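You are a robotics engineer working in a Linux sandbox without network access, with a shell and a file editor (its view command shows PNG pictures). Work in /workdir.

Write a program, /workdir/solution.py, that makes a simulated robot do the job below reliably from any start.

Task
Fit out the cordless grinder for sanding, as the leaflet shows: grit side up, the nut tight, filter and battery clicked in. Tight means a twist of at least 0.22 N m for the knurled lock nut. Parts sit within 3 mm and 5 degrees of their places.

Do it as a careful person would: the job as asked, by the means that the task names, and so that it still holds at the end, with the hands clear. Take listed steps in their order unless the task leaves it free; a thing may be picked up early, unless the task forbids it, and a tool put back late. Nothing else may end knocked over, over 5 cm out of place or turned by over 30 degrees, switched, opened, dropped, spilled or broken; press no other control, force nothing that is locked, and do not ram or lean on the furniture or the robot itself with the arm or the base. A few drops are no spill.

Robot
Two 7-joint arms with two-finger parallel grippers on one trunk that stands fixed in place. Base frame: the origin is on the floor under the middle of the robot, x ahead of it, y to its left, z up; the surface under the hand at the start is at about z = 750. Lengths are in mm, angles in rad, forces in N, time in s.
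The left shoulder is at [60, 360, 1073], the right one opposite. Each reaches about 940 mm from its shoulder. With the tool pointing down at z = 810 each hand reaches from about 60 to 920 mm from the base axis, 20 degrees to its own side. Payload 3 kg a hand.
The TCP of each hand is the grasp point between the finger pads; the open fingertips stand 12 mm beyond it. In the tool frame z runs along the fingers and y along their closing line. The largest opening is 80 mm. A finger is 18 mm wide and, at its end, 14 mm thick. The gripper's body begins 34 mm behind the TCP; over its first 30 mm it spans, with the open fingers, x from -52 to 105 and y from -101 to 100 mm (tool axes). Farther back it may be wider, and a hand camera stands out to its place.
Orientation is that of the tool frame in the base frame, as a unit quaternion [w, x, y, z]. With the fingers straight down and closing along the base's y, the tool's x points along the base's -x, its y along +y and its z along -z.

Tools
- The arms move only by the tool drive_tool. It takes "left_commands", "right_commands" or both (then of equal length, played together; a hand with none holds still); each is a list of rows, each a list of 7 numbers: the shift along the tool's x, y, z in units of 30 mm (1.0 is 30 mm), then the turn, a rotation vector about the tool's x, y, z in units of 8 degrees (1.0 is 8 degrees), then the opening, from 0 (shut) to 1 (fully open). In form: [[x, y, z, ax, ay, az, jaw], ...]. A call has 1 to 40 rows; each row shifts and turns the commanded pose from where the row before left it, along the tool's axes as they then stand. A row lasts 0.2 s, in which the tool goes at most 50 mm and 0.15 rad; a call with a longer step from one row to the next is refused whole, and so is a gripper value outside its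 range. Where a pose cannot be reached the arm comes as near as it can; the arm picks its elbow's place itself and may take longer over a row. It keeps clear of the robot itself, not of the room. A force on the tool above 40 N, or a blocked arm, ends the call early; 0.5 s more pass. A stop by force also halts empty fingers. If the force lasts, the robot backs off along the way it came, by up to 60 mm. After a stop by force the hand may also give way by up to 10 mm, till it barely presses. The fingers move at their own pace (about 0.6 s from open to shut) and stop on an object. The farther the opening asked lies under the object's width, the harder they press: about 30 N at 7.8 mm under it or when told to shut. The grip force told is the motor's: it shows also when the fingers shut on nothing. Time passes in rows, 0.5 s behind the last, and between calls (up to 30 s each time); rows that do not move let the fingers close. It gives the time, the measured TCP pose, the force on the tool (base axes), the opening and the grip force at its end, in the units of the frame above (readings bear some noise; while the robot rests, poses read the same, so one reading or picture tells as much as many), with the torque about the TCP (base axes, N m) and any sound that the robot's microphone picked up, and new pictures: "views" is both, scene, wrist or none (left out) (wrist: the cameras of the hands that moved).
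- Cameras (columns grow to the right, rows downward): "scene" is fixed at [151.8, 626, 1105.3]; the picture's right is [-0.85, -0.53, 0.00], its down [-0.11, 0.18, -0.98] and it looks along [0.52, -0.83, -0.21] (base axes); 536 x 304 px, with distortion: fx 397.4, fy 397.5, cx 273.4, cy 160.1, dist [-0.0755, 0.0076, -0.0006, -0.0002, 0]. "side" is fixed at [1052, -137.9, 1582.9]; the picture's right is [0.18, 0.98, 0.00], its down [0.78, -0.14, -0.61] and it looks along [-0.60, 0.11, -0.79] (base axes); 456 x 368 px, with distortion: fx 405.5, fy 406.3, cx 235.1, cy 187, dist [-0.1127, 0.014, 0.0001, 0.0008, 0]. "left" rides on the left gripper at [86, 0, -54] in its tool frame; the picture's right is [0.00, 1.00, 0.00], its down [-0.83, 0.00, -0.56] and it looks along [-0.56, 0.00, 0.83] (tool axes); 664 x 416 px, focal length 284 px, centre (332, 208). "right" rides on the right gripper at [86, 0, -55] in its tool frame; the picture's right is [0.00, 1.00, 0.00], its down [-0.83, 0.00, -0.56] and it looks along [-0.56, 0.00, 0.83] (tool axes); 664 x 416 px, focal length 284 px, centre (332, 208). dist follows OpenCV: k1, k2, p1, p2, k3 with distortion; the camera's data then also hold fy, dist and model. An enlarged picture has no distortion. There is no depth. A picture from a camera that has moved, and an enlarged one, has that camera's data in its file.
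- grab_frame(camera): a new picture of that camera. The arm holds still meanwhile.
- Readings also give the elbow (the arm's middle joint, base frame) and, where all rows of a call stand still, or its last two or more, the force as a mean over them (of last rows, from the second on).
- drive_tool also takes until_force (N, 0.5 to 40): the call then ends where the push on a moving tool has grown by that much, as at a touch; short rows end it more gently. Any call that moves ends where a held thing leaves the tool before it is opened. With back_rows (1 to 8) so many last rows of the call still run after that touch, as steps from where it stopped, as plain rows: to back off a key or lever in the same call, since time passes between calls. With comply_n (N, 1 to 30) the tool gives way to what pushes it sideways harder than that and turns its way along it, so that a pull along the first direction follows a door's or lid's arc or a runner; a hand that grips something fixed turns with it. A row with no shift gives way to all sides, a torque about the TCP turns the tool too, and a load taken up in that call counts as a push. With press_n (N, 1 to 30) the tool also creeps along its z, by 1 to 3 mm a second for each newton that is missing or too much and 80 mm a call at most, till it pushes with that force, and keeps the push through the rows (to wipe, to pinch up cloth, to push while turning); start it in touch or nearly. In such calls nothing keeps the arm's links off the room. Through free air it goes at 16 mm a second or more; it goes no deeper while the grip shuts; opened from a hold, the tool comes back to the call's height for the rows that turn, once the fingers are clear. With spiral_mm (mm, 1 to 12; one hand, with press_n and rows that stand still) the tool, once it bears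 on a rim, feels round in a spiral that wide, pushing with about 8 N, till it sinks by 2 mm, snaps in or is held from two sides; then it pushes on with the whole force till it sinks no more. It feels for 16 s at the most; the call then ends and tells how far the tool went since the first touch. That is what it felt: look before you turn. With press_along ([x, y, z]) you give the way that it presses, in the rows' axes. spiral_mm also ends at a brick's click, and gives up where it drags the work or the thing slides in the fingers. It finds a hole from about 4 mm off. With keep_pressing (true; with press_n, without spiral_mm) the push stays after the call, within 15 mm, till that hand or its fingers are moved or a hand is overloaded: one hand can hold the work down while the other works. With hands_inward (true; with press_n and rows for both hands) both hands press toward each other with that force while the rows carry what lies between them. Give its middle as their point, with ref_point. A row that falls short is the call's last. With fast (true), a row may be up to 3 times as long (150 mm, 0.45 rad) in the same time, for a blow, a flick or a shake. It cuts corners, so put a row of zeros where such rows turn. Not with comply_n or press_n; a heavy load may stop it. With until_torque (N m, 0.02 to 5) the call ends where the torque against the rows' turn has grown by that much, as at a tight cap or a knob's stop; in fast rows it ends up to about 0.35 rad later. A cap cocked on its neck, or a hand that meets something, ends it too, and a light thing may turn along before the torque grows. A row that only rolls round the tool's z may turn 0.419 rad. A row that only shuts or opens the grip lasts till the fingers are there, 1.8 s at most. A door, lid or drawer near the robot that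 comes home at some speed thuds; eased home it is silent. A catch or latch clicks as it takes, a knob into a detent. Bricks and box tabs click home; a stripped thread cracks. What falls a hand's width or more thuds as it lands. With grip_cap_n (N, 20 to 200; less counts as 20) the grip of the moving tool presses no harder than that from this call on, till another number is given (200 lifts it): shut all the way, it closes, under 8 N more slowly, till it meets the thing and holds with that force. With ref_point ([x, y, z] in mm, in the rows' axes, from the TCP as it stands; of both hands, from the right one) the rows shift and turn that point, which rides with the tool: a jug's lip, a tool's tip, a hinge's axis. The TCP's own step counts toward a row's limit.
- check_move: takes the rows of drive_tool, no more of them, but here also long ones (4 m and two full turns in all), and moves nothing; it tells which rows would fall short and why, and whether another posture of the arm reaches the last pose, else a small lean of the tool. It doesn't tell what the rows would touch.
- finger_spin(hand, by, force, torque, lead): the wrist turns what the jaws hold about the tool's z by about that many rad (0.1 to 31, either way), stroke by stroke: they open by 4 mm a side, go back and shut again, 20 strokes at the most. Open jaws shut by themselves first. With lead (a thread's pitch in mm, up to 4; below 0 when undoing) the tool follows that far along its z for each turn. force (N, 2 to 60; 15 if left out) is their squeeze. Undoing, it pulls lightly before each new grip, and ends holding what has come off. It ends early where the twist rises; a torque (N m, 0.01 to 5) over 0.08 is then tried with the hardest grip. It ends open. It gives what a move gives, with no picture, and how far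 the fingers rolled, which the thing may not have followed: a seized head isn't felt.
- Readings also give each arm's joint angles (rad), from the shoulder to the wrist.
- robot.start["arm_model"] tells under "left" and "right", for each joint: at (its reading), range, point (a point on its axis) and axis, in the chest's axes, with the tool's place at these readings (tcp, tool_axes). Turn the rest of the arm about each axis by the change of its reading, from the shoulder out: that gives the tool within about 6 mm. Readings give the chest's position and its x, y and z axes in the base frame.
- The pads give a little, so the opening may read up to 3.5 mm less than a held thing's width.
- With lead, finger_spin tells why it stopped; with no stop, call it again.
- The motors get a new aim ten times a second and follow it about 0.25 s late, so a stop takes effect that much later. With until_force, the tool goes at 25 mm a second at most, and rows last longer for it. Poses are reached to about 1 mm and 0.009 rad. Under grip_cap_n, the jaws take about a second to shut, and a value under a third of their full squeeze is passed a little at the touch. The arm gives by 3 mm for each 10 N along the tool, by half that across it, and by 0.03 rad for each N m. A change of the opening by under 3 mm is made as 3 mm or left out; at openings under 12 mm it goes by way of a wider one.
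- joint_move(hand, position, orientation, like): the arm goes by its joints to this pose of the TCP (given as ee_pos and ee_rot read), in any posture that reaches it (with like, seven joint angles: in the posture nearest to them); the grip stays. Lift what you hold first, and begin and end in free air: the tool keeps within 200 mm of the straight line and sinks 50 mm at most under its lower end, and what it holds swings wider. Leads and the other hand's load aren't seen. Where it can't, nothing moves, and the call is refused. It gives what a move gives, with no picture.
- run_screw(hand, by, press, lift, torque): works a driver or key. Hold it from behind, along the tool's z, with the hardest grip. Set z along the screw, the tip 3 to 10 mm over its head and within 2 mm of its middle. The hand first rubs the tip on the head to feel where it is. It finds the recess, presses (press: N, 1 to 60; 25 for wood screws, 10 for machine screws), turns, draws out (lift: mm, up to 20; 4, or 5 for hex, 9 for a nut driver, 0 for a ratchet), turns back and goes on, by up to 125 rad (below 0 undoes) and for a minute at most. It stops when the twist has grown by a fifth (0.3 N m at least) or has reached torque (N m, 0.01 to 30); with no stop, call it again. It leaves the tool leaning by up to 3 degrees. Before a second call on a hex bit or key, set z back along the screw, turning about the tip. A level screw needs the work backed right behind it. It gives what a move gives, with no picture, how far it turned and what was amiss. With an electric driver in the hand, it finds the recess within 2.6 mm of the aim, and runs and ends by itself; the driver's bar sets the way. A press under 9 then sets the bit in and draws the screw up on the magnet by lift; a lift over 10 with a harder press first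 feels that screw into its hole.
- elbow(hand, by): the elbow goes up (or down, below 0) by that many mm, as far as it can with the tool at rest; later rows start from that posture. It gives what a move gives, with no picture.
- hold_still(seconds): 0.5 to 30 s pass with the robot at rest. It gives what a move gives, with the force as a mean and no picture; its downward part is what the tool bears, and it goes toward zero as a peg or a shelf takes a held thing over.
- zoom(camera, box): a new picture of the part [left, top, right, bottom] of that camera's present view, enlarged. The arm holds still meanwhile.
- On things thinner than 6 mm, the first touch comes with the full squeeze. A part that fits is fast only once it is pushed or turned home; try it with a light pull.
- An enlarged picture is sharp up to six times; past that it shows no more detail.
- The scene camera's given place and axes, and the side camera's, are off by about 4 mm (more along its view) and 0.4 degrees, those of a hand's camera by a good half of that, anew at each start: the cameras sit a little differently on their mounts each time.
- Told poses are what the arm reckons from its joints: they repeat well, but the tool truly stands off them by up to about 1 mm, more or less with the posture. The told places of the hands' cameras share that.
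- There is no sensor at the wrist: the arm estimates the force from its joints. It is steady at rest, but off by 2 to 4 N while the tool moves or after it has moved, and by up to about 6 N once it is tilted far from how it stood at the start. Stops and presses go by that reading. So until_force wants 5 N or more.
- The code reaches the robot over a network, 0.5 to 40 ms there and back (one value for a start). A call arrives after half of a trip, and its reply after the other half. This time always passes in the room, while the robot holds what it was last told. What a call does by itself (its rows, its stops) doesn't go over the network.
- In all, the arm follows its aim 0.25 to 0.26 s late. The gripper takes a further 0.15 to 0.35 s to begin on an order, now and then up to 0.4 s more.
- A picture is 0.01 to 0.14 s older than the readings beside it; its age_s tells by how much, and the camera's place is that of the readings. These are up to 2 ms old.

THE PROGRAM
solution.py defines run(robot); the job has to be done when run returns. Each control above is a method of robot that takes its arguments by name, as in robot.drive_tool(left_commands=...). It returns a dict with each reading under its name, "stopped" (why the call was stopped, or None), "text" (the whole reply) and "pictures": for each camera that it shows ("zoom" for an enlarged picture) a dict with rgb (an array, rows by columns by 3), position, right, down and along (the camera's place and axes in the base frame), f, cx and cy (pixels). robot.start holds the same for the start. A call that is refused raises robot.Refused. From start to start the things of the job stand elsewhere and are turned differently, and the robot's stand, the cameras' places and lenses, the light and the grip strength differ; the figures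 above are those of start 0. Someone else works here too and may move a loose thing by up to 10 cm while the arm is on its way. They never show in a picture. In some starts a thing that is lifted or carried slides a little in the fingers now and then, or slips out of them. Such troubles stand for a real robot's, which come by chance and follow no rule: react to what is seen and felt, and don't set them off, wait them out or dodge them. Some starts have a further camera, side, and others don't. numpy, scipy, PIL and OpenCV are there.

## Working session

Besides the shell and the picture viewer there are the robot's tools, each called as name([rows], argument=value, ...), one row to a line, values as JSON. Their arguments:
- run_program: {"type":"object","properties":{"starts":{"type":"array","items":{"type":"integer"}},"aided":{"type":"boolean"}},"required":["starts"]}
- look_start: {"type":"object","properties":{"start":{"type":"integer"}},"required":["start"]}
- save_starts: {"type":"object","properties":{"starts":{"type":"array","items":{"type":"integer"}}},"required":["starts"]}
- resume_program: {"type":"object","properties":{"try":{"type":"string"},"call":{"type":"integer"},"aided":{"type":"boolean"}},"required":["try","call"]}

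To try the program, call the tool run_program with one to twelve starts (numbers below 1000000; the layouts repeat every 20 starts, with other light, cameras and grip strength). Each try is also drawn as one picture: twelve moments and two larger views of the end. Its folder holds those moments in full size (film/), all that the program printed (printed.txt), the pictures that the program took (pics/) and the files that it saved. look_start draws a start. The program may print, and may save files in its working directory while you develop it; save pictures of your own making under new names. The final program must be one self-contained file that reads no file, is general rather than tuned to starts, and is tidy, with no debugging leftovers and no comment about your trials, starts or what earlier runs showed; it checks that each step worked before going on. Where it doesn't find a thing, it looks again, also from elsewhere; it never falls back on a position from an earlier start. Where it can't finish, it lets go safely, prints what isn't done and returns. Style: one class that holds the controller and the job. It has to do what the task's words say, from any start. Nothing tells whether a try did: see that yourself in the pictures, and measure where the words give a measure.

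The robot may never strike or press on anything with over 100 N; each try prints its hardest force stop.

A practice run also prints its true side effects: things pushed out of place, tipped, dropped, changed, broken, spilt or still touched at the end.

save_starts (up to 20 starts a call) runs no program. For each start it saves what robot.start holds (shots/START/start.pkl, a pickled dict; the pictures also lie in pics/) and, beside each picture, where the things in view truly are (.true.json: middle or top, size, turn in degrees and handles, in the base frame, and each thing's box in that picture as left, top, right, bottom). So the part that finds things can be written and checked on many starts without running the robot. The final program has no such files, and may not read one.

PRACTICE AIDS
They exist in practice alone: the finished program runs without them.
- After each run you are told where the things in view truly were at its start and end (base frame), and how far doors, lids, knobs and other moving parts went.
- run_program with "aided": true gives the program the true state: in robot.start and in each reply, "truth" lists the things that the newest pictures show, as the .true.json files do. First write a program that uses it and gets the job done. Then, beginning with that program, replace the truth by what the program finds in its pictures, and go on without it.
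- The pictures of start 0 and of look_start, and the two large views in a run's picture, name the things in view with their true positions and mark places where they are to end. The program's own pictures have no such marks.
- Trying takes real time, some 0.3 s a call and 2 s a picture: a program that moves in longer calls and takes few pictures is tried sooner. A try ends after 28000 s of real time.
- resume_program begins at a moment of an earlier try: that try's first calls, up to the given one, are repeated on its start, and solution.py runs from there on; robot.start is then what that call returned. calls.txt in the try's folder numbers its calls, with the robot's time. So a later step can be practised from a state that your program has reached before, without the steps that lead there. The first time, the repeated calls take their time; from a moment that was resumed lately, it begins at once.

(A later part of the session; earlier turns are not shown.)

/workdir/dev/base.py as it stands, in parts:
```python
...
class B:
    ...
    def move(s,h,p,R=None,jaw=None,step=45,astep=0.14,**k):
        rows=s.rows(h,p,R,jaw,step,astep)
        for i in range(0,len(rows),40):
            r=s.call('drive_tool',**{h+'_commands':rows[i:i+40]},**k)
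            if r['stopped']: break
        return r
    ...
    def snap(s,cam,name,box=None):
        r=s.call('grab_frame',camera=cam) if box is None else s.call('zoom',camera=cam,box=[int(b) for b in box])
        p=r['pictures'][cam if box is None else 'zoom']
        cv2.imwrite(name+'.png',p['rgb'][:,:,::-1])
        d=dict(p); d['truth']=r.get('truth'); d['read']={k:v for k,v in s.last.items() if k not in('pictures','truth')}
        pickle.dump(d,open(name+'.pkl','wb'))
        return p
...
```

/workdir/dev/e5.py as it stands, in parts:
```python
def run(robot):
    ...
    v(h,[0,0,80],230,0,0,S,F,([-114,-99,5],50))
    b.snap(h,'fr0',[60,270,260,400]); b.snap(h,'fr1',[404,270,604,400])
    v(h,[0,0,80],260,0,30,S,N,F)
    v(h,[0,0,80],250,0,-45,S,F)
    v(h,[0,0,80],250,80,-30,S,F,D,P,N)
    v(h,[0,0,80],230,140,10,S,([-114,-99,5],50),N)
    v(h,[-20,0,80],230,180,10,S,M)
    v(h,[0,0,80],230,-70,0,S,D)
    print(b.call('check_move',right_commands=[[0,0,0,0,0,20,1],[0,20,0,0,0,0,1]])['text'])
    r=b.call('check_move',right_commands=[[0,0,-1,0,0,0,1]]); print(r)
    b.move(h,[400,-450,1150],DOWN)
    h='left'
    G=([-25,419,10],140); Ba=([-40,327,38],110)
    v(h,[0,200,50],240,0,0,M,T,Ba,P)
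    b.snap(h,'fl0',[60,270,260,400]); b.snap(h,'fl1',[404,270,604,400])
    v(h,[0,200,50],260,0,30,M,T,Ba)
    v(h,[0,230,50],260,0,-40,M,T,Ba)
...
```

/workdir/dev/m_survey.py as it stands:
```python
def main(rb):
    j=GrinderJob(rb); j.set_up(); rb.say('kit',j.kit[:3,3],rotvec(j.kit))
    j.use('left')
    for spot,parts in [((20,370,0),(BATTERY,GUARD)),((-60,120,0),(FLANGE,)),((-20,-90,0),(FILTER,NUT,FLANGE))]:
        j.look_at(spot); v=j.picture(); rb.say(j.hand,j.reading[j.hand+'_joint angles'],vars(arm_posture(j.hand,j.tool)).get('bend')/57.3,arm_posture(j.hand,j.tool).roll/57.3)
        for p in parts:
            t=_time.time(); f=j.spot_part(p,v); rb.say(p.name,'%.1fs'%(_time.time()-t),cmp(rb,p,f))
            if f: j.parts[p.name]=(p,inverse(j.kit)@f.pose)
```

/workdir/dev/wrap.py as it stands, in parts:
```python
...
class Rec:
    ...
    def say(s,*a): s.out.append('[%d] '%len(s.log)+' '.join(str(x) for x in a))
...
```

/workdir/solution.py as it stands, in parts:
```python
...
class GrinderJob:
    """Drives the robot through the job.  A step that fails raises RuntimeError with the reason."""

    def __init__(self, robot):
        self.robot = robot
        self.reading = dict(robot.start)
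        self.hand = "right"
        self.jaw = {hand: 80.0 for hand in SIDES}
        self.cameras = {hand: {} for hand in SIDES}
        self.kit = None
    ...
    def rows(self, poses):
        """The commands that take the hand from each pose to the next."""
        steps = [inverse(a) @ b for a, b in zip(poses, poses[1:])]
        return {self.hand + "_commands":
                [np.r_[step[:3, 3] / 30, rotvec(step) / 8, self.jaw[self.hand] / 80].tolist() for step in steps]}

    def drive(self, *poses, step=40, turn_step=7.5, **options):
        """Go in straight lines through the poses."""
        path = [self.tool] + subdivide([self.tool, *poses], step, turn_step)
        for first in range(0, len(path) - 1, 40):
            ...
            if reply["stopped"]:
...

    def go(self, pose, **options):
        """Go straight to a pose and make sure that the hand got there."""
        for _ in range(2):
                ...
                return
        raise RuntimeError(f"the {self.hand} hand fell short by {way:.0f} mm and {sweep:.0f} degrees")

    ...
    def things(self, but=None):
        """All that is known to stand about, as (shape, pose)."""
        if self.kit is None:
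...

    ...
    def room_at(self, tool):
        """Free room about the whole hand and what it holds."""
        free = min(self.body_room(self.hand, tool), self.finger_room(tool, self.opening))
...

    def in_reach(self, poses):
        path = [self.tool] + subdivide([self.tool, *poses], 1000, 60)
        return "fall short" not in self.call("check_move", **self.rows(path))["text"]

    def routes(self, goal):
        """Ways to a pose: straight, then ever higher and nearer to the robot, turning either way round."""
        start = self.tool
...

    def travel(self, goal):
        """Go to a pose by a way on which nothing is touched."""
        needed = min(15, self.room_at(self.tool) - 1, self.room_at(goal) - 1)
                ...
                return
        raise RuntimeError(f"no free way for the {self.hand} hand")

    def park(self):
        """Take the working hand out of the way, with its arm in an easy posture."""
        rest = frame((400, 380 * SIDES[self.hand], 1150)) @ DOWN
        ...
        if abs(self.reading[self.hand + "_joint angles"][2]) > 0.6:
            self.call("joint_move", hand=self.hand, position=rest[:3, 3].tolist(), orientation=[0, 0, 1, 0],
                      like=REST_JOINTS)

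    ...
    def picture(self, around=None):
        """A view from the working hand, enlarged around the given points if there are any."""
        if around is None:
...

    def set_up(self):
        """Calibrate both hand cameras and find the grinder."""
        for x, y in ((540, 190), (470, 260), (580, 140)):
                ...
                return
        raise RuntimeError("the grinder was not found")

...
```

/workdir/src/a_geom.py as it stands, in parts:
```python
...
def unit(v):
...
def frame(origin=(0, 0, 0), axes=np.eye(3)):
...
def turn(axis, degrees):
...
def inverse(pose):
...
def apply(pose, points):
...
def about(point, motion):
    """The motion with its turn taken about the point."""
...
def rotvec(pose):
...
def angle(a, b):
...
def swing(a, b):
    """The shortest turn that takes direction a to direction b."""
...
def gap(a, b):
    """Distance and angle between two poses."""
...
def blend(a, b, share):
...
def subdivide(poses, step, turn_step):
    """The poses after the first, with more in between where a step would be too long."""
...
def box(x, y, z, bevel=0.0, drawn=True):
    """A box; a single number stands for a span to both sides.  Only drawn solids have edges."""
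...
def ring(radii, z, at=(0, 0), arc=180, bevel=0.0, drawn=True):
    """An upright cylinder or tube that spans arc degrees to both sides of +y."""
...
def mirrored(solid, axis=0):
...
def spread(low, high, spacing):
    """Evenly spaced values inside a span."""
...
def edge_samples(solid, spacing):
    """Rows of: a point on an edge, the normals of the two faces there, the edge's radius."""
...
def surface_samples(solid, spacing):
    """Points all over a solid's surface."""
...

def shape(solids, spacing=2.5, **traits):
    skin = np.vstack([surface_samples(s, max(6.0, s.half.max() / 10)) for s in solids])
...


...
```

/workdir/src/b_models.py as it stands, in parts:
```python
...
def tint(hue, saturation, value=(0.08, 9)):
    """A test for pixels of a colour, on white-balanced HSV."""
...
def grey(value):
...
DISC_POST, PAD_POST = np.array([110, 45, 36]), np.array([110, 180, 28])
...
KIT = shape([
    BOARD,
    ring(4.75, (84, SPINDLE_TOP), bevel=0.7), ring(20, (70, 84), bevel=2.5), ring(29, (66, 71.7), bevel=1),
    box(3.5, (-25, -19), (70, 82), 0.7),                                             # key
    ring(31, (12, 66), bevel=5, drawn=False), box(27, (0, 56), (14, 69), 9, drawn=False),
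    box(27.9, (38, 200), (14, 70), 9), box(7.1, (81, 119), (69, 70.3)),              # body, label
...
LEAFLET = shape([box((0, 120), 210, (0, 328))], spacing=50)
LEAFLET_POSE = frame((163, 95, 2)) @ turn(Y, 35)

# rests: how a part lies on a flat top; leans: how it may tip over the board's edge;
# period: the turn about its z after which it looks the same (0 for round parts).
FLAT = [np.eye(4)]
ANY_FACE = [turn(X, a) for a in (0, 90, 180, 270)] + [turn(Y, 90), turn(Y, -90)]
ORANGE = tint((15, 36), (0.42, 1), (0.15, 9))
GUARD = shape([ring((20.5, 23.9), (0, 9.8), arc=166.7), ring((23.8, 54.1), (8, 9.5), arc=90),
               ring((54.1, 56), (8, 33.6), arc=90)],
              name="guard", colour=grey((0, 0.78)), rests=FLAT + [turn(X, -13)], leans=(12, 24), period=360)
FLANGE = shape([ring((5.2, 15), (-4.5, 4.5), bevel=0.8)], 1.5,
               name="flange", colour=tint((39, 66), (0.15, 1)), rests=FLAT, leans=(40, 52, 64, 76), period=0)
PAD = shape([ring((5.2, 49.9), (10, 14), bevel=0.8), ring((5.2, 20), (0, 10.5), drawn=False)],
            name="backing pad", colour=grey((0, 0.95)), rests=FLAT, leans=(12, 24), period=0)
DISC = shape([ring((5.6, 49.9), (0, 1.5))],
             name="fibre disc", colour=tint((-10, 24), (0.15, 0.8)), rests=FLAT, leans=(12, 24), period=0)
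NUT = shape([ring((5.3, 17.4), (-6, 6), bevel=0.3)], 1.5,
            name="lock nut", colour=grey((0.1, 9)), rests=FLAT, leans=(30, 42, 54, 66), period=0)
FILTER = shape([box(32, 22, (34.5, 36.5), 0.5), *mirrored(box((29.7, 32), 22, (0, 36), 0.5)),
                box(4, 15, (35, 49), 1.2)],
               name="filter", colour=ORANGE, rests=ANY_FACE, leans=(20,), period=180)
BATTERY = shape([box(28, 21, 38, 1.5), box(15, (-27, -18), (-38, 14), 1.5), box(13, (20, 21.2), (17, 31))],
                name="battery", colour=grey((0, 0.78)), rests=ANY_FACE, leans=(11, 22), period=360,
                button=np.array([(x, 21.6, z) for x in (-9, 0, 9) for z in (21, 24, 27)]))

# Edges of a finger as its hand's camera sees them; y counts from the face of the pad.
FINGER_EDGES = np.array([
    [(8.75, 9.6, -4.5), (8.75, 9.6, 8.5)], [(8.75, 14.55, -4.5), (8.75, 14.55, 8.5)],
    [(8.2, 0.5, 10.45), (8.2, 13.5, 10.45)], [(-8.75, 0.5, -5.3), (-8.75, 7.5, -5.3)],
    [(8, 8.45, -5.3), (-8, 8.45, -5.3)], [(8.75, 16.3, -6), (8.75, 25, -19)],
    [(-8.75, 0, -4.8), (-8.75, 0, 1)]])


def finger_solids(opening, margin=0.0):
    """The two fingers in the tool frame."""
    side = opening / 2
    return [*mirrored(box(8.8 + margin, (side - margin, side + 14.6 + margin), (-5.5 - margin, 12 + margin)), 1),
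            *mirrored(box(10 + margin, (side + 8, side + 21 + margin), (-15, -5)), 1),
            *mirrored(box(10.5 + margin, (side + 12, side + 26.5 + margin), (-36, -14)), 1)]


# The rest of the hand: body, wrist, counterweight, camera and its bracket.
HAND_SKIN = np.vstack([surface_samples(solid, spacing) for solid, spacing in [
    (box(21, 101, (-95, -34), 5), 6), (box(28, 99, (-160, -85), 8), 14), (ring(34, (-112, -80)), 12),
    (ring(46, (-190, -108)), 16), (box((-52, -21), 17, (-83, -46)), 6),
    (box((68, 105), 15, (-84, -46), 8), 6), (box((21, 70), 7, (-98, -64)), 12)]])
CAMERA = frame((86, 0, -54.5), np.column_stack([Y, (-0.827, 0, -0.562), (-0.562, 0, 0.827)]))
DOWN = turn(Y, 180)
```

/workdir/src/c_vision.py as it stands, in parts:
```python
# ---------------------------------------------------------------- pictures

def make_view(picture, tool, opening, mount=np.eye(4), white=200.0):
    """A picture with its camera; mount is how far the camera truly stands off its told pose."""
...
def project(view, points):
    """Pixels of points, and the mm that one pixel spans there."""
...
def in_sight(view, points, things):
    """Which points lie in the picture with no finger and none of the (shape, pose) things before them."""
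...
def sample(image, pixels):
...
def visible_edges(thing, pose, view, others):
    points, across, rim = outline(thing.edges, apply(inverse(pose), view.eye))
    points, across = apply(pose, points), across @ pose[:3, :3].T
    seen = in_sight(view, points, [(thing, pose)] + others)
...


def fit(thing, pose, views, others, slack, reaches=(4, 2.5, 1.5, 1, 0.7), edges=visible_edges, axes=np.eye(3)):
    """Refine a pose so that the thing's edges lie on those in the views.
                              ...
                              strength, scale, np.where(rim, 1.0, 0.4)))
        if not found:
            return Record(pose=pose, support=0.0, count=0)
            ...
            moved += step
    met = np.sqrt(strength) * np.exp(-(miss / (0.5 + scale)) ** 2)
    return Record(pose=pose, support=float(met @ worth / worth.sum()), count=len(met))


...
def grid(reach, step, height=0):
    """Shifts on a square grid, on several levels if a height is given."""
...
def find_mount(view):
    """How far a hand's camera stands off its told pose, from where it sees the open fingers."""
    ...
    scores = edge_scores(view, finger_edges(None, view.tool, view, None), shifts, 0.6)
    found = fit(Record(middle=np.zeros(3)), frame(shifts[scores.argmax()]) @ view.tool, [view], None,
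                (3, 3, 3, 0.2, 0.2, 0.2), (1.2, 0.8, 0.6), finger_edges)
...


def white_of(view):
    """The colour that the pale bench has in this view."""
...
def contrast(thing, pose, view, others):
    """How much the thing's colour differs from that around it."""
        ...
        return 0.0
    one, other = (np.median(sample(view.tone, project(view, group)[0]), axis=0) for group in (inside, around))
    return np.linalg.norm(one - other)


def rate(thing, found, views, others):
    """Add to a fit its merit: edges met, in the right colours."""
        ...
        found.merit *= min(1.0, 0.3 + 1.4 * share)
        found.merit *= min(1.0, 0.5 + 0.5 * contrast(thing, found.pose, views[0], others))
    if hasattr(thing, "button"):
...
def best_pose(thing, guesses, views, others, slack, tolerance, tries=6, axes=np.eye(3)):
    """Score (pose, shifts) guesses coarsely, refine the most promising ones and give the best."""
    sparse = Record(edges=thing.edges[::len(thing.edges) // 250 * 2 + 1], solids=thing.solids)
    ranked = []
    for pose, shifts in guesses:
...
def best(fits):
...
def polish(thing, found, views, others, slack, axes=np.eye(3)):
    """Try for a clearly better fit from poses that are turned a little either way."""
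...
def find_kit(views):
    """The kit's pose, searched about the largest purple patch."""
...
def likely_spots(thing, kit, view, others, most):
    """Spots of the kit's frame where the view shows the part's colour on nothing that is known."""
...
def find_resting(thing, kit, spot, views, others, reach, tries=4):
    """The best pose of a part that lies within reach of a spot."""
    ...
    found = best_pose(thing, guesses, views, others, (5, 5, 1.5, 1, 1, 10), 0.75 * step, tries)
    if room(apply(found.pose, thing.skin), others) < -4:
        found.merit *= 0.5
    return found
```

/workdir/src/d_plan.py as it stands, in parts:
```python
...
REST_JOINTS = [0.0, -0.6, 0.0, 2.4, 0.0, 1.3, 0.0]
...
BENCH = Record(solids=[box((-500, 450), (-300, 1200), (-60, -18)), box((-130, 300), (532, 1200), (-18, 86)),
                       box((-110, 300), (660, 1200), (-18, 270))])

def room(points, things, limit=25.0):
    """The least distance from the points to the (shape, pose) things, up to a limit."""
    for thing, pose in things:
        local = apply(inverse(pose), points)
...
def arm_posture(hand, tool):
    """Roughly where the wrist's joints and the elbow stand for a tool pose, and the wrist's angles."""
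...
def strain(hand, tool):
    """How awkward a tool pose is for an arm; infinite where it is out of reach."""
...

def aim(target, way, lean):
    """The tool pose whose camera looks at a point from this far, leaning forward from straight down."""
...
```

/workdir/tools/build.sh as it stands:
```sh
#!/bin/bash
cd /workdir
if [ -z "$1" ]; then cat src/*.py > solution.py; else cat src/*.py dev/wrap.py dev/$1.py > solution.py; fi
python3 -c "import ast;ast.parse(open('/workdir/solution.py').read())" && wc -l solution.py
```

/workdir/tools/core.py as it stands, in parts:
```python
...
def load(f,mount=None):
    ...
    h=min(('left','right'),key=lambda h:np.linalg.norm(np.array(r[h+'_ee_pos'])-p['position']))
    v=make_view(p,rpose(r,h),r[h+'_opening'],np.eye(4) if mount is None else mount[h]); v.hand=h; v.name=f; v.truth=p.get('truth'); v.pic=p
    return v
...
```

```bash
cd /workdir && python3 - <<'E'
s=open('src/a_geom.py').read()
a=s.index("def shape(")
s=s[:a]+'''def shape(solids, spacing=2.5, rough=0.5, **traits):
    """A thing made of solids, whose true edges lie within rough of the model's."""
    drawn = [solid for solid in solids if solid.drawn]
    skin = np.vstack([surface_samples(s, max(6.0, s.half.max() / 10)) for s in solids])
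    barrels = [[*(s.centre + z * Z), side * s.radii[1]] for s in drawn if s.radii and s.arc > 3.1 for side in (-1, 1)
               for z in spread(s.bevel - s.half[2], s.half[2] - s.bevel, min(spacing, 2))]
    return Record(solids=solids, skin=skin, middle=(skin.min(0) + skin.max(0)) / 2, rough=rough,
                  edges=np.vstack([edge_samples(s, spacing) for s in drawn]),
                  barrels=np.reshape(barrels, (-1, 4)), **traits)


def outline(edges, eye):
    """For the edges that face the eye: point, outward normal across the view, whether on the rim."""
    point, one, two, bevel = edges[:, :3], edges[:, 3:6], edges[:, 6:9], edges[:, 9:]
    sight = unit(eye - point)
    first, second = (one * sight).sum(1) > 0, (two * sight).sum(1) > 0
    across, rim = np.cross(np.cross(one, two), sight), first ^ second
    keep = (rim | (first & (bevel[:, 0] < 3))) & (np.linalg.norm(across, axis=1) > 0.3)
    across = unit(across) * np.where((across * (one + two)).sum(1) < 0, -1, 1)[:, None]
    point = point + bevel * (np.where(rim[:, None], across, unit(one + two)) - one - two)
    return point[keep], across[keep], rim[keep]


def barrel_outline(barrels, eye):
    """The same for the sides of upright cylinders, from rows of a point on the axis and a signed radius."""
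    sight, radius = (eye - barrels[:, :3]) * (1, 1, 0), np.abs(barrels[:, 3:])
    toward = np.minimum(radius / (np.linalg.norm(sight, axis=1, keepdims=True) + 1e-9), 1)
    across = toward * unit(sight) + np.sign(barrels[:, 3:]) * np.sqrt(1 - toward ** 2) * np.cross(Z, unit(sight))
    point = barrels[:, :3] + radius * across
    keep = (toward[:, 0] < 1) & (np.abs(unit(eye - point)[:, 2]) < 0.9)
    return point[keep], across[keep], keep[keep]


'''
open('src/a_geom.py','w').write(s)

s=open('src/c_vision.py').read()
s=s.replace('''    points, across, rim = outline(thing.edges, apply(inverse(pose), view.eye))
''','''    eye = apply(inverse(pose), view.eye)
    points, across, rim = map(np.concatenate, zip(outline(thing.edges, eye), barrel_outline(thing.barrels, eye)))
''')
s=s.replace("(0.5 + scale)) ** 2)","(thing.rough + scale)) ** 2)").replace("Record(middle=np.zeros(3))","Record(middle=np.zeros(3), rough=0.5)")
s=s.replace('''    sparse = Record(edges=thing.edges[::len(thing.edges) // 250 * 2 + 1], solids=thing.solids)
''','''    stride = len(thing.edges) // 250 * 2 + 1
    sparse = Record(edges=thing.edges[::stride], barrels=thing.barrels[::stride], solids=thing.solids)
''')
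s=s.replace('''    one, other = (np.median(sample(view.tone, project(view, group)[0]), axis=0) for group in (inside, around))
    return np.linalg.norm(one - other)
''','''    inside, around = (sample(view.tone, project(view, group)[0]) for group in (inside, around))
    return np.median(np.linalg.norm(around - np.median(inside, axis=0), axis=1))
''').replace("0.5 + 0.5 * contrast(","0.5 + 0.8 * contrast(")
s=s.replace("def rate(thing","def share_in_sight(thing, pose, view, others):\n    return in_sight(view, apply(pose, thing.skin), others).mean()\n\n\ndef rate(thing")
s=s.replace('''    if room(apply(found.pose, thing.skin), others) < -4:
''','''    if room(apply(found.pose, thing.skin), others) < -4 or share_in_sight(thing, found.pose, views[0], others) < 0.6:
''')
open('src/c_vision.py','w').write(s)

s=open('src/b_models.py').read()
a=s.index("# rests: how"); b=s.index("# Edges of a finger")
hand=s[b:]; hand=hand[:hand.index("# The rest of the hand")]+'''# The rest of the hand: body, wrist, counterweight, camera and its bracket.
HAND = Record(solids=[
    box(21, 101, (-95, -34), 5), box(28, 99, (-160, -85), 8), ring(34, (-112, -80)), ring(46, (-190, -108)),
    box((-52, -21), 17, (-83, -46)), box((68, 105), 15, (-84, -46), 8), box((21, 70), 7, (-98, -64))])
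HAND_SKIN = np.vstack([surface_samples(solid, 6 if solid.centre[2] > -70 else 14) for solid in HAND.solids])
FINGER_SKIN = np.vstack([surface_samples(solid, 5) for solid in finger_solids(0.01)])
CAMERA = frame((86, 0, -54.5), np.column_stack([Y, (-0.827, 0, -0.562), (-0.562, 0, 0.827)]))
DOWN = turn(Y, 180)
TIP, HEEL = 12.3, -5.3  # where a finger's pad ends and begins along the tool's z


def grips(point, yaws, tilts, width, cost=0.0, fitting_tilt=45):
    """Grips in a part's frame whose fingertips reach down to a point, tilted about the closing line.

    Those tilted by more than fitting_tilt only serve to set the part down for another grip.
    """
    found = []
    for yaw, tilt in itertools.product(yaws, tilts):
        share = np.clip(tilt / 45, -1, 1)
        rise = 8.8 * (1 - abs(share)) * abs(np.sin(np.radians(tilt)))
        pose = frame(point + rise * Z) @ turn(Z, yaw) @ DOWN @ turn(Y, tilt) @ frame((8.8 * share, 0, -TIP))
        found.append(Record(pose=pose, width=width, cost=cost + abs(tilt) / 10, fits=abs(tilt) <= fitting_tilt))
    return found


'''
parts='''# rests: how a part lies on a flat top; leans: how it may tip over the board's edge;
# period: the turn about its z after which it looks the same (0 for round parts);
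# seat: its place in the kit's frame; entry: how far above that it first meets the grinder.
FLAT = [np.eye(4)]
ANY_FACE = [turn(X, a) for a in (0, 90, 180, 270)] + [turn(Y, 90), turn(Y, -90)]
ALL_ROUND, TILTS = range(0, 360, 15), range(-45, 46, 15)
ORANGE = tint((15, 36), (0.42, 1), (0.15, 9))
GUARD = shape(
    [ring((20.5, 23.9), (0, 9.8), arc=166.7), ring((23.8, 54.1), (8, 9.5), arc=90),
     ring((54.1, 56), (8, 33.6), arc=90)],
    name="guard", colour=grey((0, 0.78)), rests=FLAT + [turn(X, -13)], leans=(12, 24), period=360,
    seat=frame((0, 0, 72)), entry=12,
    grips=[grip for yaw in range(-60, 61, 20) for grip in
           grips(apply(turn(Z, yaw), (0, 55, 14)), (yaw, yaw + 180), (-20, 0, 20), 4, abs(yaw) / 40)])
FLANGE = shape(
    [ring((5.2, 15), (-4.5, 4.5), bevel=0.8)], 1.5,
    name="flange", colour=tint((39, 66), (0.15, 1)), rests=FLAT, leans=(40, 52, 64, 76), period=0,
    seat=frame((0, 0, 88.5)), entry=35, grips=grips(-3.3 * Z, ALL_ROUND, TILTS, 30, fitting_tilt=0))
PAD = shape(
    [ring((5.2, 49.9), (10, 14), bevel=0.8), ring((5.2, 20), (0, 10.5), drawn=False)],
    name="backing pad", colour=grey((0, 0.95)), rests=FLAT, leans=(12, 24), period=0,
    seat=frame((0, 0, 93)), entry=26, rim=(10, 14))
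DISC = shape(
    [ring((5.6, 49.9), (0, 1.5))],
    name="fibre disc", colour=tint((-10, 24), (0.15, 0.8)), rests=FLAT, leans=(12, 24), period=0,
    seat=frame((0, 0, 107)), entry=12, rim=(0, 1.5))
NUT = shape(
    [ring((5.3, 17.4), (-6, 6), bevel=0.3)], 1.5, rough=1.1,
    name="lock nut", colour=grey((0.1, 9)), rests=FLAT, leans=(30, 42, 54, 66), period=0,
    seat=frame((0, 0, 114.5)), entry=10.5, grips=grips(-4.3 * Z, ALL_ROUND, TILTS, 36, fitting_tilt=0))
FILTER = shape(
    [box(32, 22, (34.5, 36.5), 0.5), *mirrored(box((29.7, 32), 22, (0, 36), 0.5)), box(4, 15, (35, 49), 1.2)],
    name="filter", colour=ORANGE, rests=ANY_FACE, leans=(20,), period=180,
    seat=frame((0, 150, 35.5)), entry=32, grips=grips(37.7 * Z, (-90, 90), TILTS, 8, fitting_tilt=30))
BATTERY = shape(
    [box(28, 21, 38, 1.5), box(15, (-27, -18), (-38, 14), 1.5), box(13, (20, 21.2), (17, 31))],
    name="battery", colour=grey((0, 0.78)), rests=ANY_FACE, leans=(11, 22), period=360,
    button=np.array([(x, 21.6, z) for x in (-9, 0, 9) for z in (21, 24, 27)]),
    seat=frame((0, 228.5, 54)), entry=56,
    grips=(grips(10 * Z, (-90, 90), range(-75, 76, 15), 56, fitting_tilt=0)
           + grips(15.5 * Z, (0, 180), range(-75, 76, 15), 43, 2, fitting_tilt=-1)))
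PARTS = [GUARD, FLANGE, PAD, DISC, NUT, FILTER, BATTERY]


'''
open('src/b_models.py','w').write(s[:a]+hand+parts)

s=open('src/d_plan.py').read()
s=s[:s.index("def aim(")]+'''def aim(target, way, lean, yaw):
    """The tool pose whose camera looks at a point from this far, leaning from straight down toward yaw."""
    upright = turn(Z, yaw) @ turn(Y, 34 - lean) @ DOWN
    return frame(target - apply(upright @ CAMERA, way * Z)) @ upright


'''
s=s.replace('''

def room(''','''# Where to look for loose parts, and where on the board one may be set down.
LOOKOUTS = [(20, 370, 0), (-20, -90, 0), (-60, 120, 0)]
SPARE_PLACES = [(-92, y, 0) for y in range(40, 350, 60)] + [(-30, 325, 0), (30, 325, 0), (90, 280, 0), (60, 260, 0)]


def room(''',1)
open('src/d_plan.py','w').write(s)
E
cat > src/e_job.py <<'E'
class GrinderJob:
    """Drives the robot through the job.  A step that fails raises RuntimeError with the reason."""

    def __init__(self, robot):
        self.robot = robot
        self.reading = dict(robot.start)
        self.hand = "right"
        self.jaw = {hand: 80.0 for hand in SIDES}
        self.cameras = {hand: {} for hand in SIDES}
        self.kit = None
        self.places = {}   # name of a part: its pose in the kit's frame
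        self.held = None   # part, hand, and the part's pose in that hand's tool frame
        self.fitted = []   # names of the parts that are on the grinder

    # ------------------------------------------------------------ moving

    def call(self, control, **arguments):
        try:
            reply = getattr(self.robot, control)(**arguments)
        except self.robot.Refused as refusal:
            raise RuntimeError(f"{control} was refused: {refusal}") from refusal
        self.reading.update(reply)
        return reply

    def tool_of(self, hand):
        w, x, y, z = self.reading[hand + "_ee_rot"]
        return frame(self.reading[hand + "_ee_pos"], Rotation.from_quat([x, y, z, w]).as_matrix())

    @property
    def tool(self):
        return self.tool_of(self.hand)

    @property
    def opening(self):
        return self.reading[self.hand + "_opening"]

    @property
    def other(self):
        return "left" if self.hand == "right" else "right"

    @property
    def loaded(self):
        return self.held is not None and self.held.hand == self.hand

    def rows(self, poses):
        """The commands that take the hand from each pose to the next."""
        steps = [inverse(a) @ b for a, b in zip(poses, poses[1:])]
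        return {self.hand + "_commands":
                [np.r_[step[:3, 3] / 30, rotvec(step) / 8, self.jaw[self.hand] / 80].tolist() for step in steps]}

    def drive(self, *poses, step=40, turn_step=7.5, **options):
        """Go in straight lines through the poses."""
        path = [self.tool] + subdivide([self.tool, *poses], step, turn_step)
        for first in range(0, len(path) - 1, 40):
            reply = self.call("drive_tool", **self.rows(path[first:first + 41]), **options)
            if reply["stopped"]:
                break
        return reply

    def go(self, pose, **options):
        """Go straight to a pose and make sure that the hand got there."""
        for _ in range(2):
            stopped = self.drive(pose, **options)["stopped"]
            way, sweep = gap(self.tool, pose)
            if stopped:
                raise RuntimeError(stopped)
            if way < 3 and sweep < 2:
                return
        raise RuntimeError(f"the {self.hand} hand fell short by {way:.0f} mm and {sweep:.0f} degrees")

    def grip(self, opening, **options):
        self.jaw[self.hand] = min(opening, 80)
        return self.drive(self.tool, self.tool, self.tool, **options)

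    def things(self, but=None):
        """All that is known to stand about, as (shape, pose)."""
        fixed = [(KIT, self.kit), (LEAFLET, self.kit @ LEAFLET_POSE), (HAND, self.tool_of(self.other))]
        parts = [(part, self.kit @ self.places[part.name]) for part in PARTS if part.name in self.places]
        if self.held:
            parts.append((self.held.part, self.tool_of(self.held.hand) @ self.held.pose))
        return [(thing, pose) for thing, pose in fixed + parts if thing is not but]

    def obstacles(self, but=None):
        return self.things(self.held.part if self.loaded else but) + [(BENCH, self.kit)]

    def body_room(self, hand, tool, but=None):
        """Free room about a hand's body and forearm."""
        things = [(thing, pose) for thing, pose in self.obstacles(but) if thing is not HAND or hand == self.hand]
        return min(room(apply(tool, HAND_SKIN), things), room(arm_posture(hand, tool).links, things, 85) - 60)

    def finger_room(self, tool, opening, but=None):
        skin = FINGER_SKIN + np.sign(FINGER_SKIN) * Y * opening / 2
        return room(apply(tool, skin), self.obstacles(but))

    def room_at(self, tool):
        """Free room about the whole hand and what it holds."""
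        free = min(self.body_room(self.hand, tool), self.finger_room(tool, max(self.opening, self.jaw[self.hand])))
        if self.loaded:
            free = min(free, room(apply(tool @ self.held.pose, self.held.part.skin), self.obstacles()))
        return free

    def in_reach(self, poses):
        path = [self.tool] + subdivide([self.tool, *poses], 1000, 60)
        return "fall short" not in self.call("check_move", **self.rows(path))["text"]

    def routes(self, goal):
        """Ways to a pose: straight, then ever higher and nearer to the robot, turning either way round."""
        start = self.tool
        yield [goal]
        for rise, back in itertools.product((0, 30, 70, 120, 180), (0, 80, 160)):
            top = max(start[2, 3], goal[2, 3]) + rise
            first, last = (frame((top - pose[2, 3]) * Z) @ pose for pose in (start, goal))
            for flip in (0, 180):
                yield [first, frame(-back * X) @ blend(first, last, 0.5) @ turn(Z, flip), last, goal]

    def travel(self, goal):
        """Go to a pose by a way on which nothing is touched."""
        ends = [(pose, self.room_at(pose) - 1) for pose in (self.tool, goal)]

        def is_free(pose):
            return self.room_at(pose) >= min(15, *(free + gap(pose, end)[0] / 10 for end, free in ends))

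        for route in self.routes(goal):
            way = subdivide([self.tool, *route], 15, 8)
            if (all(strain(self.hand, pose) < np.inf for pose in way[2:-2])
                    and all(map(is_free, way)) and self.in_reach(route)):
                for pose in route:
                    if max(gap(self.tool, pose)) > 1:
                        self.go(pose, step=25 if self.loaded else 40)
                return
        raise RuntimeError(f"no free way for the {self.hand} hand")

    def park(self):
        """Take the working hand out of the way, with its arm in an easy posture."""
        rest = frame((400, 380 * SIDES[self.hand], 1150)) @ DOWN
        if gap(self.tool, rest)[0] > 20:
            self.travel(rest)
        if abs(self.reading[self.hand + "_joint angles"][2]) > 0.6:
            self.call("joint_move", hand=self.hand, position=rest[:3, 3].tolist(), orientation=[0, 0, 1, 0],
                      like=REST_JOINTS)

    def use(self, hand):
        """Make a hand the working one, with the other one parked."""
        self.hand = hand
        self.hand = self.other
        self.park()
        self.hand = hand

    # ------------------------------------------------------------ looking

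    def picture(self, around=None):
        """A view from the working hand, enlarged around the given points if there are any."""
        if around is None:
            picture = self.call("grab_frame", camera=self.hand)["pictures"][self.hand]
        else:
            whole = self.robot.start["pictures"][self.hand]
            size = np.array(whole["rgb"].shape[1::-1])
            local = apply(inverse(self.tool @ CAMERA), around)
            pixels = np.clip(whole["f"] * local[:, :2] / np.maximum(local[:, 2:], 20) + size / 2, 0, size)
            half = size / 2 * np.clip(((np.ptp(pixels, axis=0) + 40) / size).max(), 0.2, 1)
            middle = np.clip((pixels.min(0) + pixels.max(0)) / 2, half, size - half)
            corners = np.r_[middle - half, middle + half].round().astype(int).tolist()
            picture = self.call("zoom", camera=self.hand, box=corners)["pictures"]["zoom"]
        return make_view(picture, self.tool, self.opening, **self.cameras[self.hand])

    def set_up(self):
        """Calibrate both hand cameras and find the grinder."""
        for x, y in ((540, 190), (470, 260), (580, 140)):
            views = []
            for self.hand, side in SIDES.items():
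                self.go(frame((x, side * y, 1110)) @ turn(Y, 10) @ DOWN)
                view = self.picture()
                mount, support = find_mount(view)
                if support > 0.6 and not self.cameras[self.hand]:
                    self.cameras[self.hand] = {"mount": mount, "white": white_of(view)}
                views.append(self.picture())
            found = find_kit(views)
            if found.merit > 0.5 and all(self.cameras.values()):
                self.kit = found.pose
                self.places = {PAD.name: frame(PAD_POST), DISC.name: frame(DISC_POST)}
                return
        raise RuntimeError("the grinder was not found")

    def sight_kit(self, *views):
        """Take a whole view and measure the kit's pose anew in it and in the given ones."""
        view = self.picture()
        level = about(apply(self.tool, 30 * Z), swing(self.kit[:3, 2], Z)) @ self.kit
        found = fit(KIT, level, [view, *views], self.things(but=KIT), (2, 2, 1.5, 0.2, 0.2, 0.4))
        if found.support > 0.5 and found.count > 60:
            self.kit = found.pose
        return view

    def look_at(self, spot, way=330, hands=tuple(SIDES)):
        """Bring a camera over a spot of the kit's frame and give its view."""
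        options = []
        for hand, lean, yaw in itertools.product(hands, (15, 25, 35, 45), (0, 30, 60)):
            pose = aim(apply(self.kit, spot), way, lean, -SIDES[hand] * yaw)
            cost = strain(hand, pose) + lean / 5 + yaw / 20 + (hand != self.hand) - self.body_room(hand, pose)
            options.append(Record(hand=hand, pose=pose, merit=-cost))
        choice = best(options)
        if not self.held:
            self.use(choice.hand)
        self.travel(choice.pose)
        if self.opening < 75:
            self.grip(80)
        return self.sight_kit()

    def sight(self, part, pose, slack=(4, 4, 1, 2, 2, 6)):
        """Measure a part that should be near a pose of the kit's frame, in an enlarged picture."""
        views, others = [self.picture(apply(self.kit @ pose, part.skin))], self.things(but=part)
        found = best_pose(part, [(self.kit @ pose, grid(4, 1))], views, others, slack, 1.5, tries=2)
        return found if found.merit > SURE else polish(part, found, views, others, (5, 5, 3, 10, 10, 10))

    def search(self, part, view):
        """Search a view for a part, confirm it in an enlarged picture and note its place."""
        others, spots = self.things(but=part), 3 if part.period else 10
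        likely = likely_spots(part, self.kit, view, others, 3 * spots)
        for first in range(0, len(likely), spots):
            rough = [find_resting(part, self.kit, spot, [view], others, 24) for spot in likely[first:first + spots]]
            for guess in sorted(rough, key=lambda found: -found.merit)[:3]:
                if guess.merit > 0.5:
                    close = [self.picture(apply(guess.pose, part.skin))]
                    spot = apply(inverse(self.kit) @ guess.pose, part.middle)
                    found = find_resting(part, self.kit, spot, close, others, 16, tries=12)
                    found = polish(part, found, close, others, (5, 5, 3, 10, 10, 10))
                    if found.merit > SURE:
                        self.places[part.name] = inverse(self.kit) @ found.pose
                        return

    def take_stock(self, view, wanted):
        """Check the loose parts that a view should show, and search it for missing or wanted ones."""
        for part in PARTS:
            pose = self.places.get(part.name)
            if (pose is not None and part.name not in self.fitted
                    and share_in_sight(part, self.kit @ pose, view, self.things(but=part)) > 0.8):
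                found = self.sight(part, pose)
                self.places[part.name] = inverse(self.kit) @ found.pose
                if found.merit < LIKELY:
                    del self.places[part.name]
                    wanted = wanted + [part]
        for part in wanted:
            if part.name not in self.places:
                self.search(part, view)

    def survey(self, wanted, near=None):
        """Look about, from one place after another, till the wanted parts are found."""
        spots = np.array(LOOKOUTS, float)
        if near is not None:
            spots = np.vstack([near * (1, 1, 0), spots[np.linalg.norm(spots - near, axis=1).argsort()]])
        for spot in np.vstack([spots, spots + (70, 45, 0), spots - (70, 45, 0)]):
            self.take_stock(self.look_at(np.minimum(spot, (60, 420, 0))), wanted)
            missing = [part.name for part in wanted if part.name not in self.places]
            if not missing:
                return
        raise RuntimeError("not found: " + ", ".join(missing))

    def sight_held(self):
        """Measure how the held part sits in the fingers, and give the view."""
        part, axes = self.held.part, self.tool[:3, :3]
        pose, others = self.tool @ self.held.pose, self.things(but=part)
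        views = [self.picture(apply(pose, part.skin))]
        found = rate(part, fit(part, pose, views, others, (2, 1, 2, 2, 5, 2), (2.5, 1.5, 1, 0.7, 0.5), axes=axes),
                     views, others)
        if found.merit < SURE:
            shifts = grid(12, 1.5) @ axes[:, [0, 2, 1]].T
            guesses = [(self.tool @ turn(Y, slip) @ self.held.pose, shifts) for slip in range(-30, 31, 6)]
            slipped = best_pose(part, guesses, views, others, (3, 1, 3, 3, 6, 3), 1.5, axes=axes)
            found = slipped if slipped.merit > found.merit + 0.04 else found
        if found.merit < 0.4:
            raise RuntimeError(f"the {part.name} is not to be seen in the fingers")
        self.held.pose = inverse(self.tool) @ found.pose
        return views[0]

    # ------------------------------------------------------------ taking and setting down

    def awkwardness(self, hand, tool, grip, part, but=None):
        """The cost of a hand's coming to a grip; infinite where it would touch something."""
        cost = strain(hand, tool) + (np.inf if angle(tool[:3, 2], -Z) > 65 else 0)
        for pose in (tool, tool @ frame(-STAND_OFF / 2 * Z), tool @ frame(-STAND_OFF * Z)):
            if cost < np.inf:
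                free = min(self.body_room(hand, pose, but),
                           2 * self.finger_room(frame(6 * Z) @ pose, grip.width + SPARE, part))
                cost += np.inf if free < 4 else max(0, 12 - free) / 2
        return cost

    def choose_grip(self, part, pose, choices, targets):
        """The easiest hand and grip to take a part from a pose to one of the (pose, cost) targets, or None."""
        picks = [(grip.cost + strain(hand, self.kit @ pose @ grip.pose), hand, grip)
                 for hand in SIDES for grip in choices]
        plan, least = None, np.inf
        for bound, hand, grip in sorted(picks, key=lambda pick: pick[0]):
            if bound >= least:
                break
            taking = grip.cost + self.awkwardness(hand, self.kit @ pose @ grip.pose, grip, part) + (hand != self.hand)
            for target, cost in targets:
                cost += taking + gap(pose, target)[1] / 120
                if cost + strain(hand, self.kit @ target @ grip.pose) < least:
                    cost += self.awkwardness(hand, self.kit @ target @ grip.pose, grip, part, but=part)
                    if cost < least:
                        plan, least = Record(hand=hand, grip=grip, target=target), cost
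        return plan

    def plan_fitting(self, part):
        seats = [(part.seat @ turn(Z, yaw), 0) for yaw in range(0, 360, part.period or 15)]
        return self.choose_grip(part, self.places[part.name], [grip for grip in part.grips if grip.fits], seats)

    def spare_places(self, part, pose):
        """Free upright poses on the board for a part, each with the cost of getting there from a pose."""
        for spot in SPARE_PLACES:
            rest = frame(spot - part.middle * (1, 1, 0) - part.skin[:, 2].min() * Z)
            free = room(apply(self.kit, [spot + 45 * Z]), self.things(but=part), 45)
            if free > 44:
                yield from ((about(spot, turn(Z, yaw)) @ rest, gap(pose, rest)[0] / 100) for yaw in range(0, 360, 30))

    def take(self, part, plan):
        """Grip a part as planned and lift it."""
        self.use(plan.hand)
        self.jaw[self.hand] = 80
        for _ in range(3):
            before = self.kit @ self.places[part.name]
            self.travel(before @ plan.grip.pose @ frame(-STAND_OFF * Z))
            self.sight_kit()
            found = self.sight(part, self.places[part.name])
            if found.merit < LIKELY:
                raise RuntimeError(f"the {part.name} is no longer where it was")
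            self.places[part.name] = inverse(self.kit) @ found.pose
            if max(gap(before, found.pose)) < 4:
                break
        tool = found.pose @ plan.grip.pose
        self.grip(plan.grip.width + SPARE)
        self.drive(tool @ frame(-25 * Z), tool, step=5, until_force=9)
        if gap(self.tool, tool)[0] > 2.5:
            raise RuntimeError(f"the fingers met something on their way to the {part.name}")
        self.grip(0)
        if not max(0.7, plan.grip.width - 6) < self.opening < plan.grip.width + 6:
            raise RuntimeError(f"the fingers did not get hold of the {part.name}")
        pose = inverse(self.tool) @ self.kit @ self.places.pop(part.name)
        self.held = Record(part=part, hand=self.hand, pose=pose, width=self.opening)
        self.go(frame(25 * Z) @ self.tool, step=8)
        self.sight_held()

    def carrying(self, pose, height=0):
        """The tool pose that holds the part this high over a pose of the kit's frame."""
        return self.kit @ frame(height * Z) @ pose @ inverse(self.held.pose)

    def held_place(self):
        return inverse(self.kit) @ self.tool @ self.held.pose

    def release(self):
        """Open the fingers and draw them back."""
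        self.places[self.held.part.name], self.held = self.held_place(), None
        self.grip(self.opening + SPARE)
        self.go(self.tool @ frame(-STAND_OFF * Z), step=12)

    def set_down(self, target):
        self.travel(self.carrying(target, 25))
        self.sight_kit(self.sight_held())
        self.go(self.carrying(target, 8), step=10)
        self.drive(self.carrying(target, -1), step=2, until_force=7)
        self.release()

    def move_aside(self, part):
        """Stand a part upright where there is room about it."""
        pose = self.places[part.name]
        plan = self.choose_grip(part, pose, part.grips, list(self.spare_places(part, pose)))
        if plan is None:
            raise RuntimeError(f"there is no room to grip the {part.name}")
        self.take(part, plan)
        self.set_down(plan.target)

    def fetch(self, part):
        """Take a part in a grip that serves for fitting it, and give the seat to go to."""
        for _ in range(3):
            plan = self.plan_fitting(part)
            if plan:
                self.take(part, plan)
                return plan.target
            self.move_aside(part)
        raise RuntimeError(f"no grip serves for fitting the {part.name}")

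    # ------------------------------------------------------------ fitting

    def line_up(self, seat, height):
        """Hold the part just over its seat, as measured in one view of both."""
        for _ in range(3):
            self.go(self.carrying(seat, height), step=8, turn_step=3)
            self.sight_kit(self.sight_held())
            if max(gap(self.tool, self.carrying(seat, height))) < 1:
                return

    def height_over(self, seat):
        return (self.held_place() - seat)[2, 3]

    def lower(self, part, seat, home):
        """Lower the held part till it is at most home over its seat; where it stands on a rim, try beside that."""
        clear = part.entry + 4
        self.travel(self.carrying(seat, clear + 14))
        self.sight_kit(self.sight_held())
        for offset in FEELERS:
            self.line_up(seat, clear)
            aimed = frame(offset) @ seat
            self.go(self.carrying(aimed, clear - 1))
            self.drive(self.carrying(aimed, -0.5), step=2, until_force=7)
            self.sight_held()
            if self.height_over(seat) < home:
                return
            self.go(frame((clear - self.height_over(seat) + 2) * Z) @ self.tool, step=5)
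        raise RuntimeError(f"the {part.name} does not go onto its seat")

    def slide_on(self, part):
        """Fit a part that lies loosely on its seat."""
        self.lower(part, self.fetch(part), 2)
        self.release()

    def click_in(self, part):
        """Fit a part that has to be pressed home."""
        seat = self.fetch(part)
        self.lower(part, seat, 12)
        self.drive(self.carrying(seat, -12), step=1, until_force=28)
        self.release()
E
python3 - <<'E'
s=open('/workdir/src/d_plan.py').read()
s=s.replace('''

def room(''','''SURE, LIKELY = 0.82, 0.6   # merits of a fit: enough to find a part, enough to confirm a known one
STAND_OFF = 45             # how far behind a grip the hand stops to look
SPARE = 14                 # how much wider than a part the fingers open about it
FEELERS = [(0, 0, 0)] + [apply(turn(Z, 137.5 * k), 0.55 * np.sqrt(k) * X) for k in range(1, 12)]


def room(''',1)
open('/workdir/src/d_plan.py','w').write(s)
E
cat >> dev/wrap.py <<'E'
def short(v):
    if isinstance(v,np.ndarray) and v.shape==(4,4): return '<%s %s>'%(v[:3,3].round(1),rotvec(v).round(1))
    if hasattr(v,'name') and hasattr(v,'solids'): return v.name
    if hasattr(v,'rgb'): return 'view'
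    if isinstance(v,Record): return '{'+' '.join('%s=%s'%(k,short(x)) for k,x in vars(v).items())+'}'
    if isinstance(v,(list,tuple)): return '['+','.join(short(x) for x in v[:4])+']'
    if isinstance(v,float): return '%.2f'%v
    return str(v)
QUIET='call tool_of rows drive go grip things obstacles body_room finger_room room_at in_reach routes picture awkwardness choose_grip spare_places carrying held_place use park rim_path'.split()
def traced(rb):
    j=GrinderJob(rb); depth=[0]
    def wrap(n,f):
        def g(*a,**k):
            t=_time.time(); i=len(rb.out); rb.say(' '*depth[0]+n,*map(short,a)); depth[0]+=1; k0=j.kit
            try: r=f(*a,**k)
            except RuntimeError as e: rb.out[i]+=' !! '+str(e)[:200]; raise
            finally: depth[0]-=1
            x=''
            if n=='sight_kit': p=apply(inverse(k0)@j.tool,30*Z); x='moved %s kit %s'%(apply(j.kit,p)-apply(k0,p),short(j.kit))
            if n=='sight_held': x='in hand %s at %s m%.2f'%(short(j.held.pose),short(j.held_place()),LAST[0].merit)
            if n=='search': x=short(j.places.get(a[0].name))
            if n=='sight': x='%s m%.2f n%d'%(short(inverse(j.kit)@r.pose),r.merit,r.count)
            elif r is not None and not x: x=short(r)
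            rb.out[i]+=' -> '+x+(' (%.0fs)'%(_time.time()-t) if _time.time()-t>4 else '')
            return r
        return g
    for n,f in vars(GrinderJob).items():
        if callable(f) and n[0]!='_' and n not in QUIET: setattr(j,n,wrap(n,getattr(j,n)))
    c=j.call
    def call(control,**k):
        r=c(control,**k); h=j.hand
        if control in('grab_frame','zoom'): return r
        if control=='check_move':
            if 'fall short' in r['text']: rb.say(' '*depth[0]+'CHECK',r['text'][:230].replace('\n',' '))
            return r
        o={a:b for a,b in k.items() if 'commands' not in a}; F=np.array(r[h+'_force'])
        extra={a:b for a,b in r.items() if not a.startswith(('left','right','chest')) and a not in('clock','text','pictures','truth','stopped')}
        if o or r['stopped'] or extra or np.abs(F).max()>6 or abs(r[h+'_opening']-OP.get(h,0))>.5:
            rb.say(' '*depth[0]+'*',control if control!='drive_tool' else h,o or '',apply(inverse(j.kit if j.kit is not None else np.eye(4)),j.tool[:3,3]).round(1),'F',F,'o',r[h+'_opening'],r['stopped'] or '',extra or '')
        OP[h]=r[h+'_opening']
        return r
    j.call=call
    return j
LAST=[None]; OP={}
_rate=rate
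def rate(*a):
    LAST[0]=_rate(*a); return LAST[0]
E
cat > dev/m_a.py <<'E'
def main(rb):
    j=traced(rb); j.set_up(); j.survey([BATTERY,GUARD,FLANGE,FILTER,NUT])
    for p,f in((GUARD,j.slide_on),(FLANGE,j.slide_on),(FILTER,j.click_in),(BATTERY,j.click_in)):
        f(p); j.fitted.append(p.name); j.sight_kit(); r=j.sight(p,j.places[p.name],(4,4,4,4,4,6)); j.places[p.name]=inverse(j.kit)@r.pose
E
tools/build.sh m_a
```

```text
1216 solution.py
```

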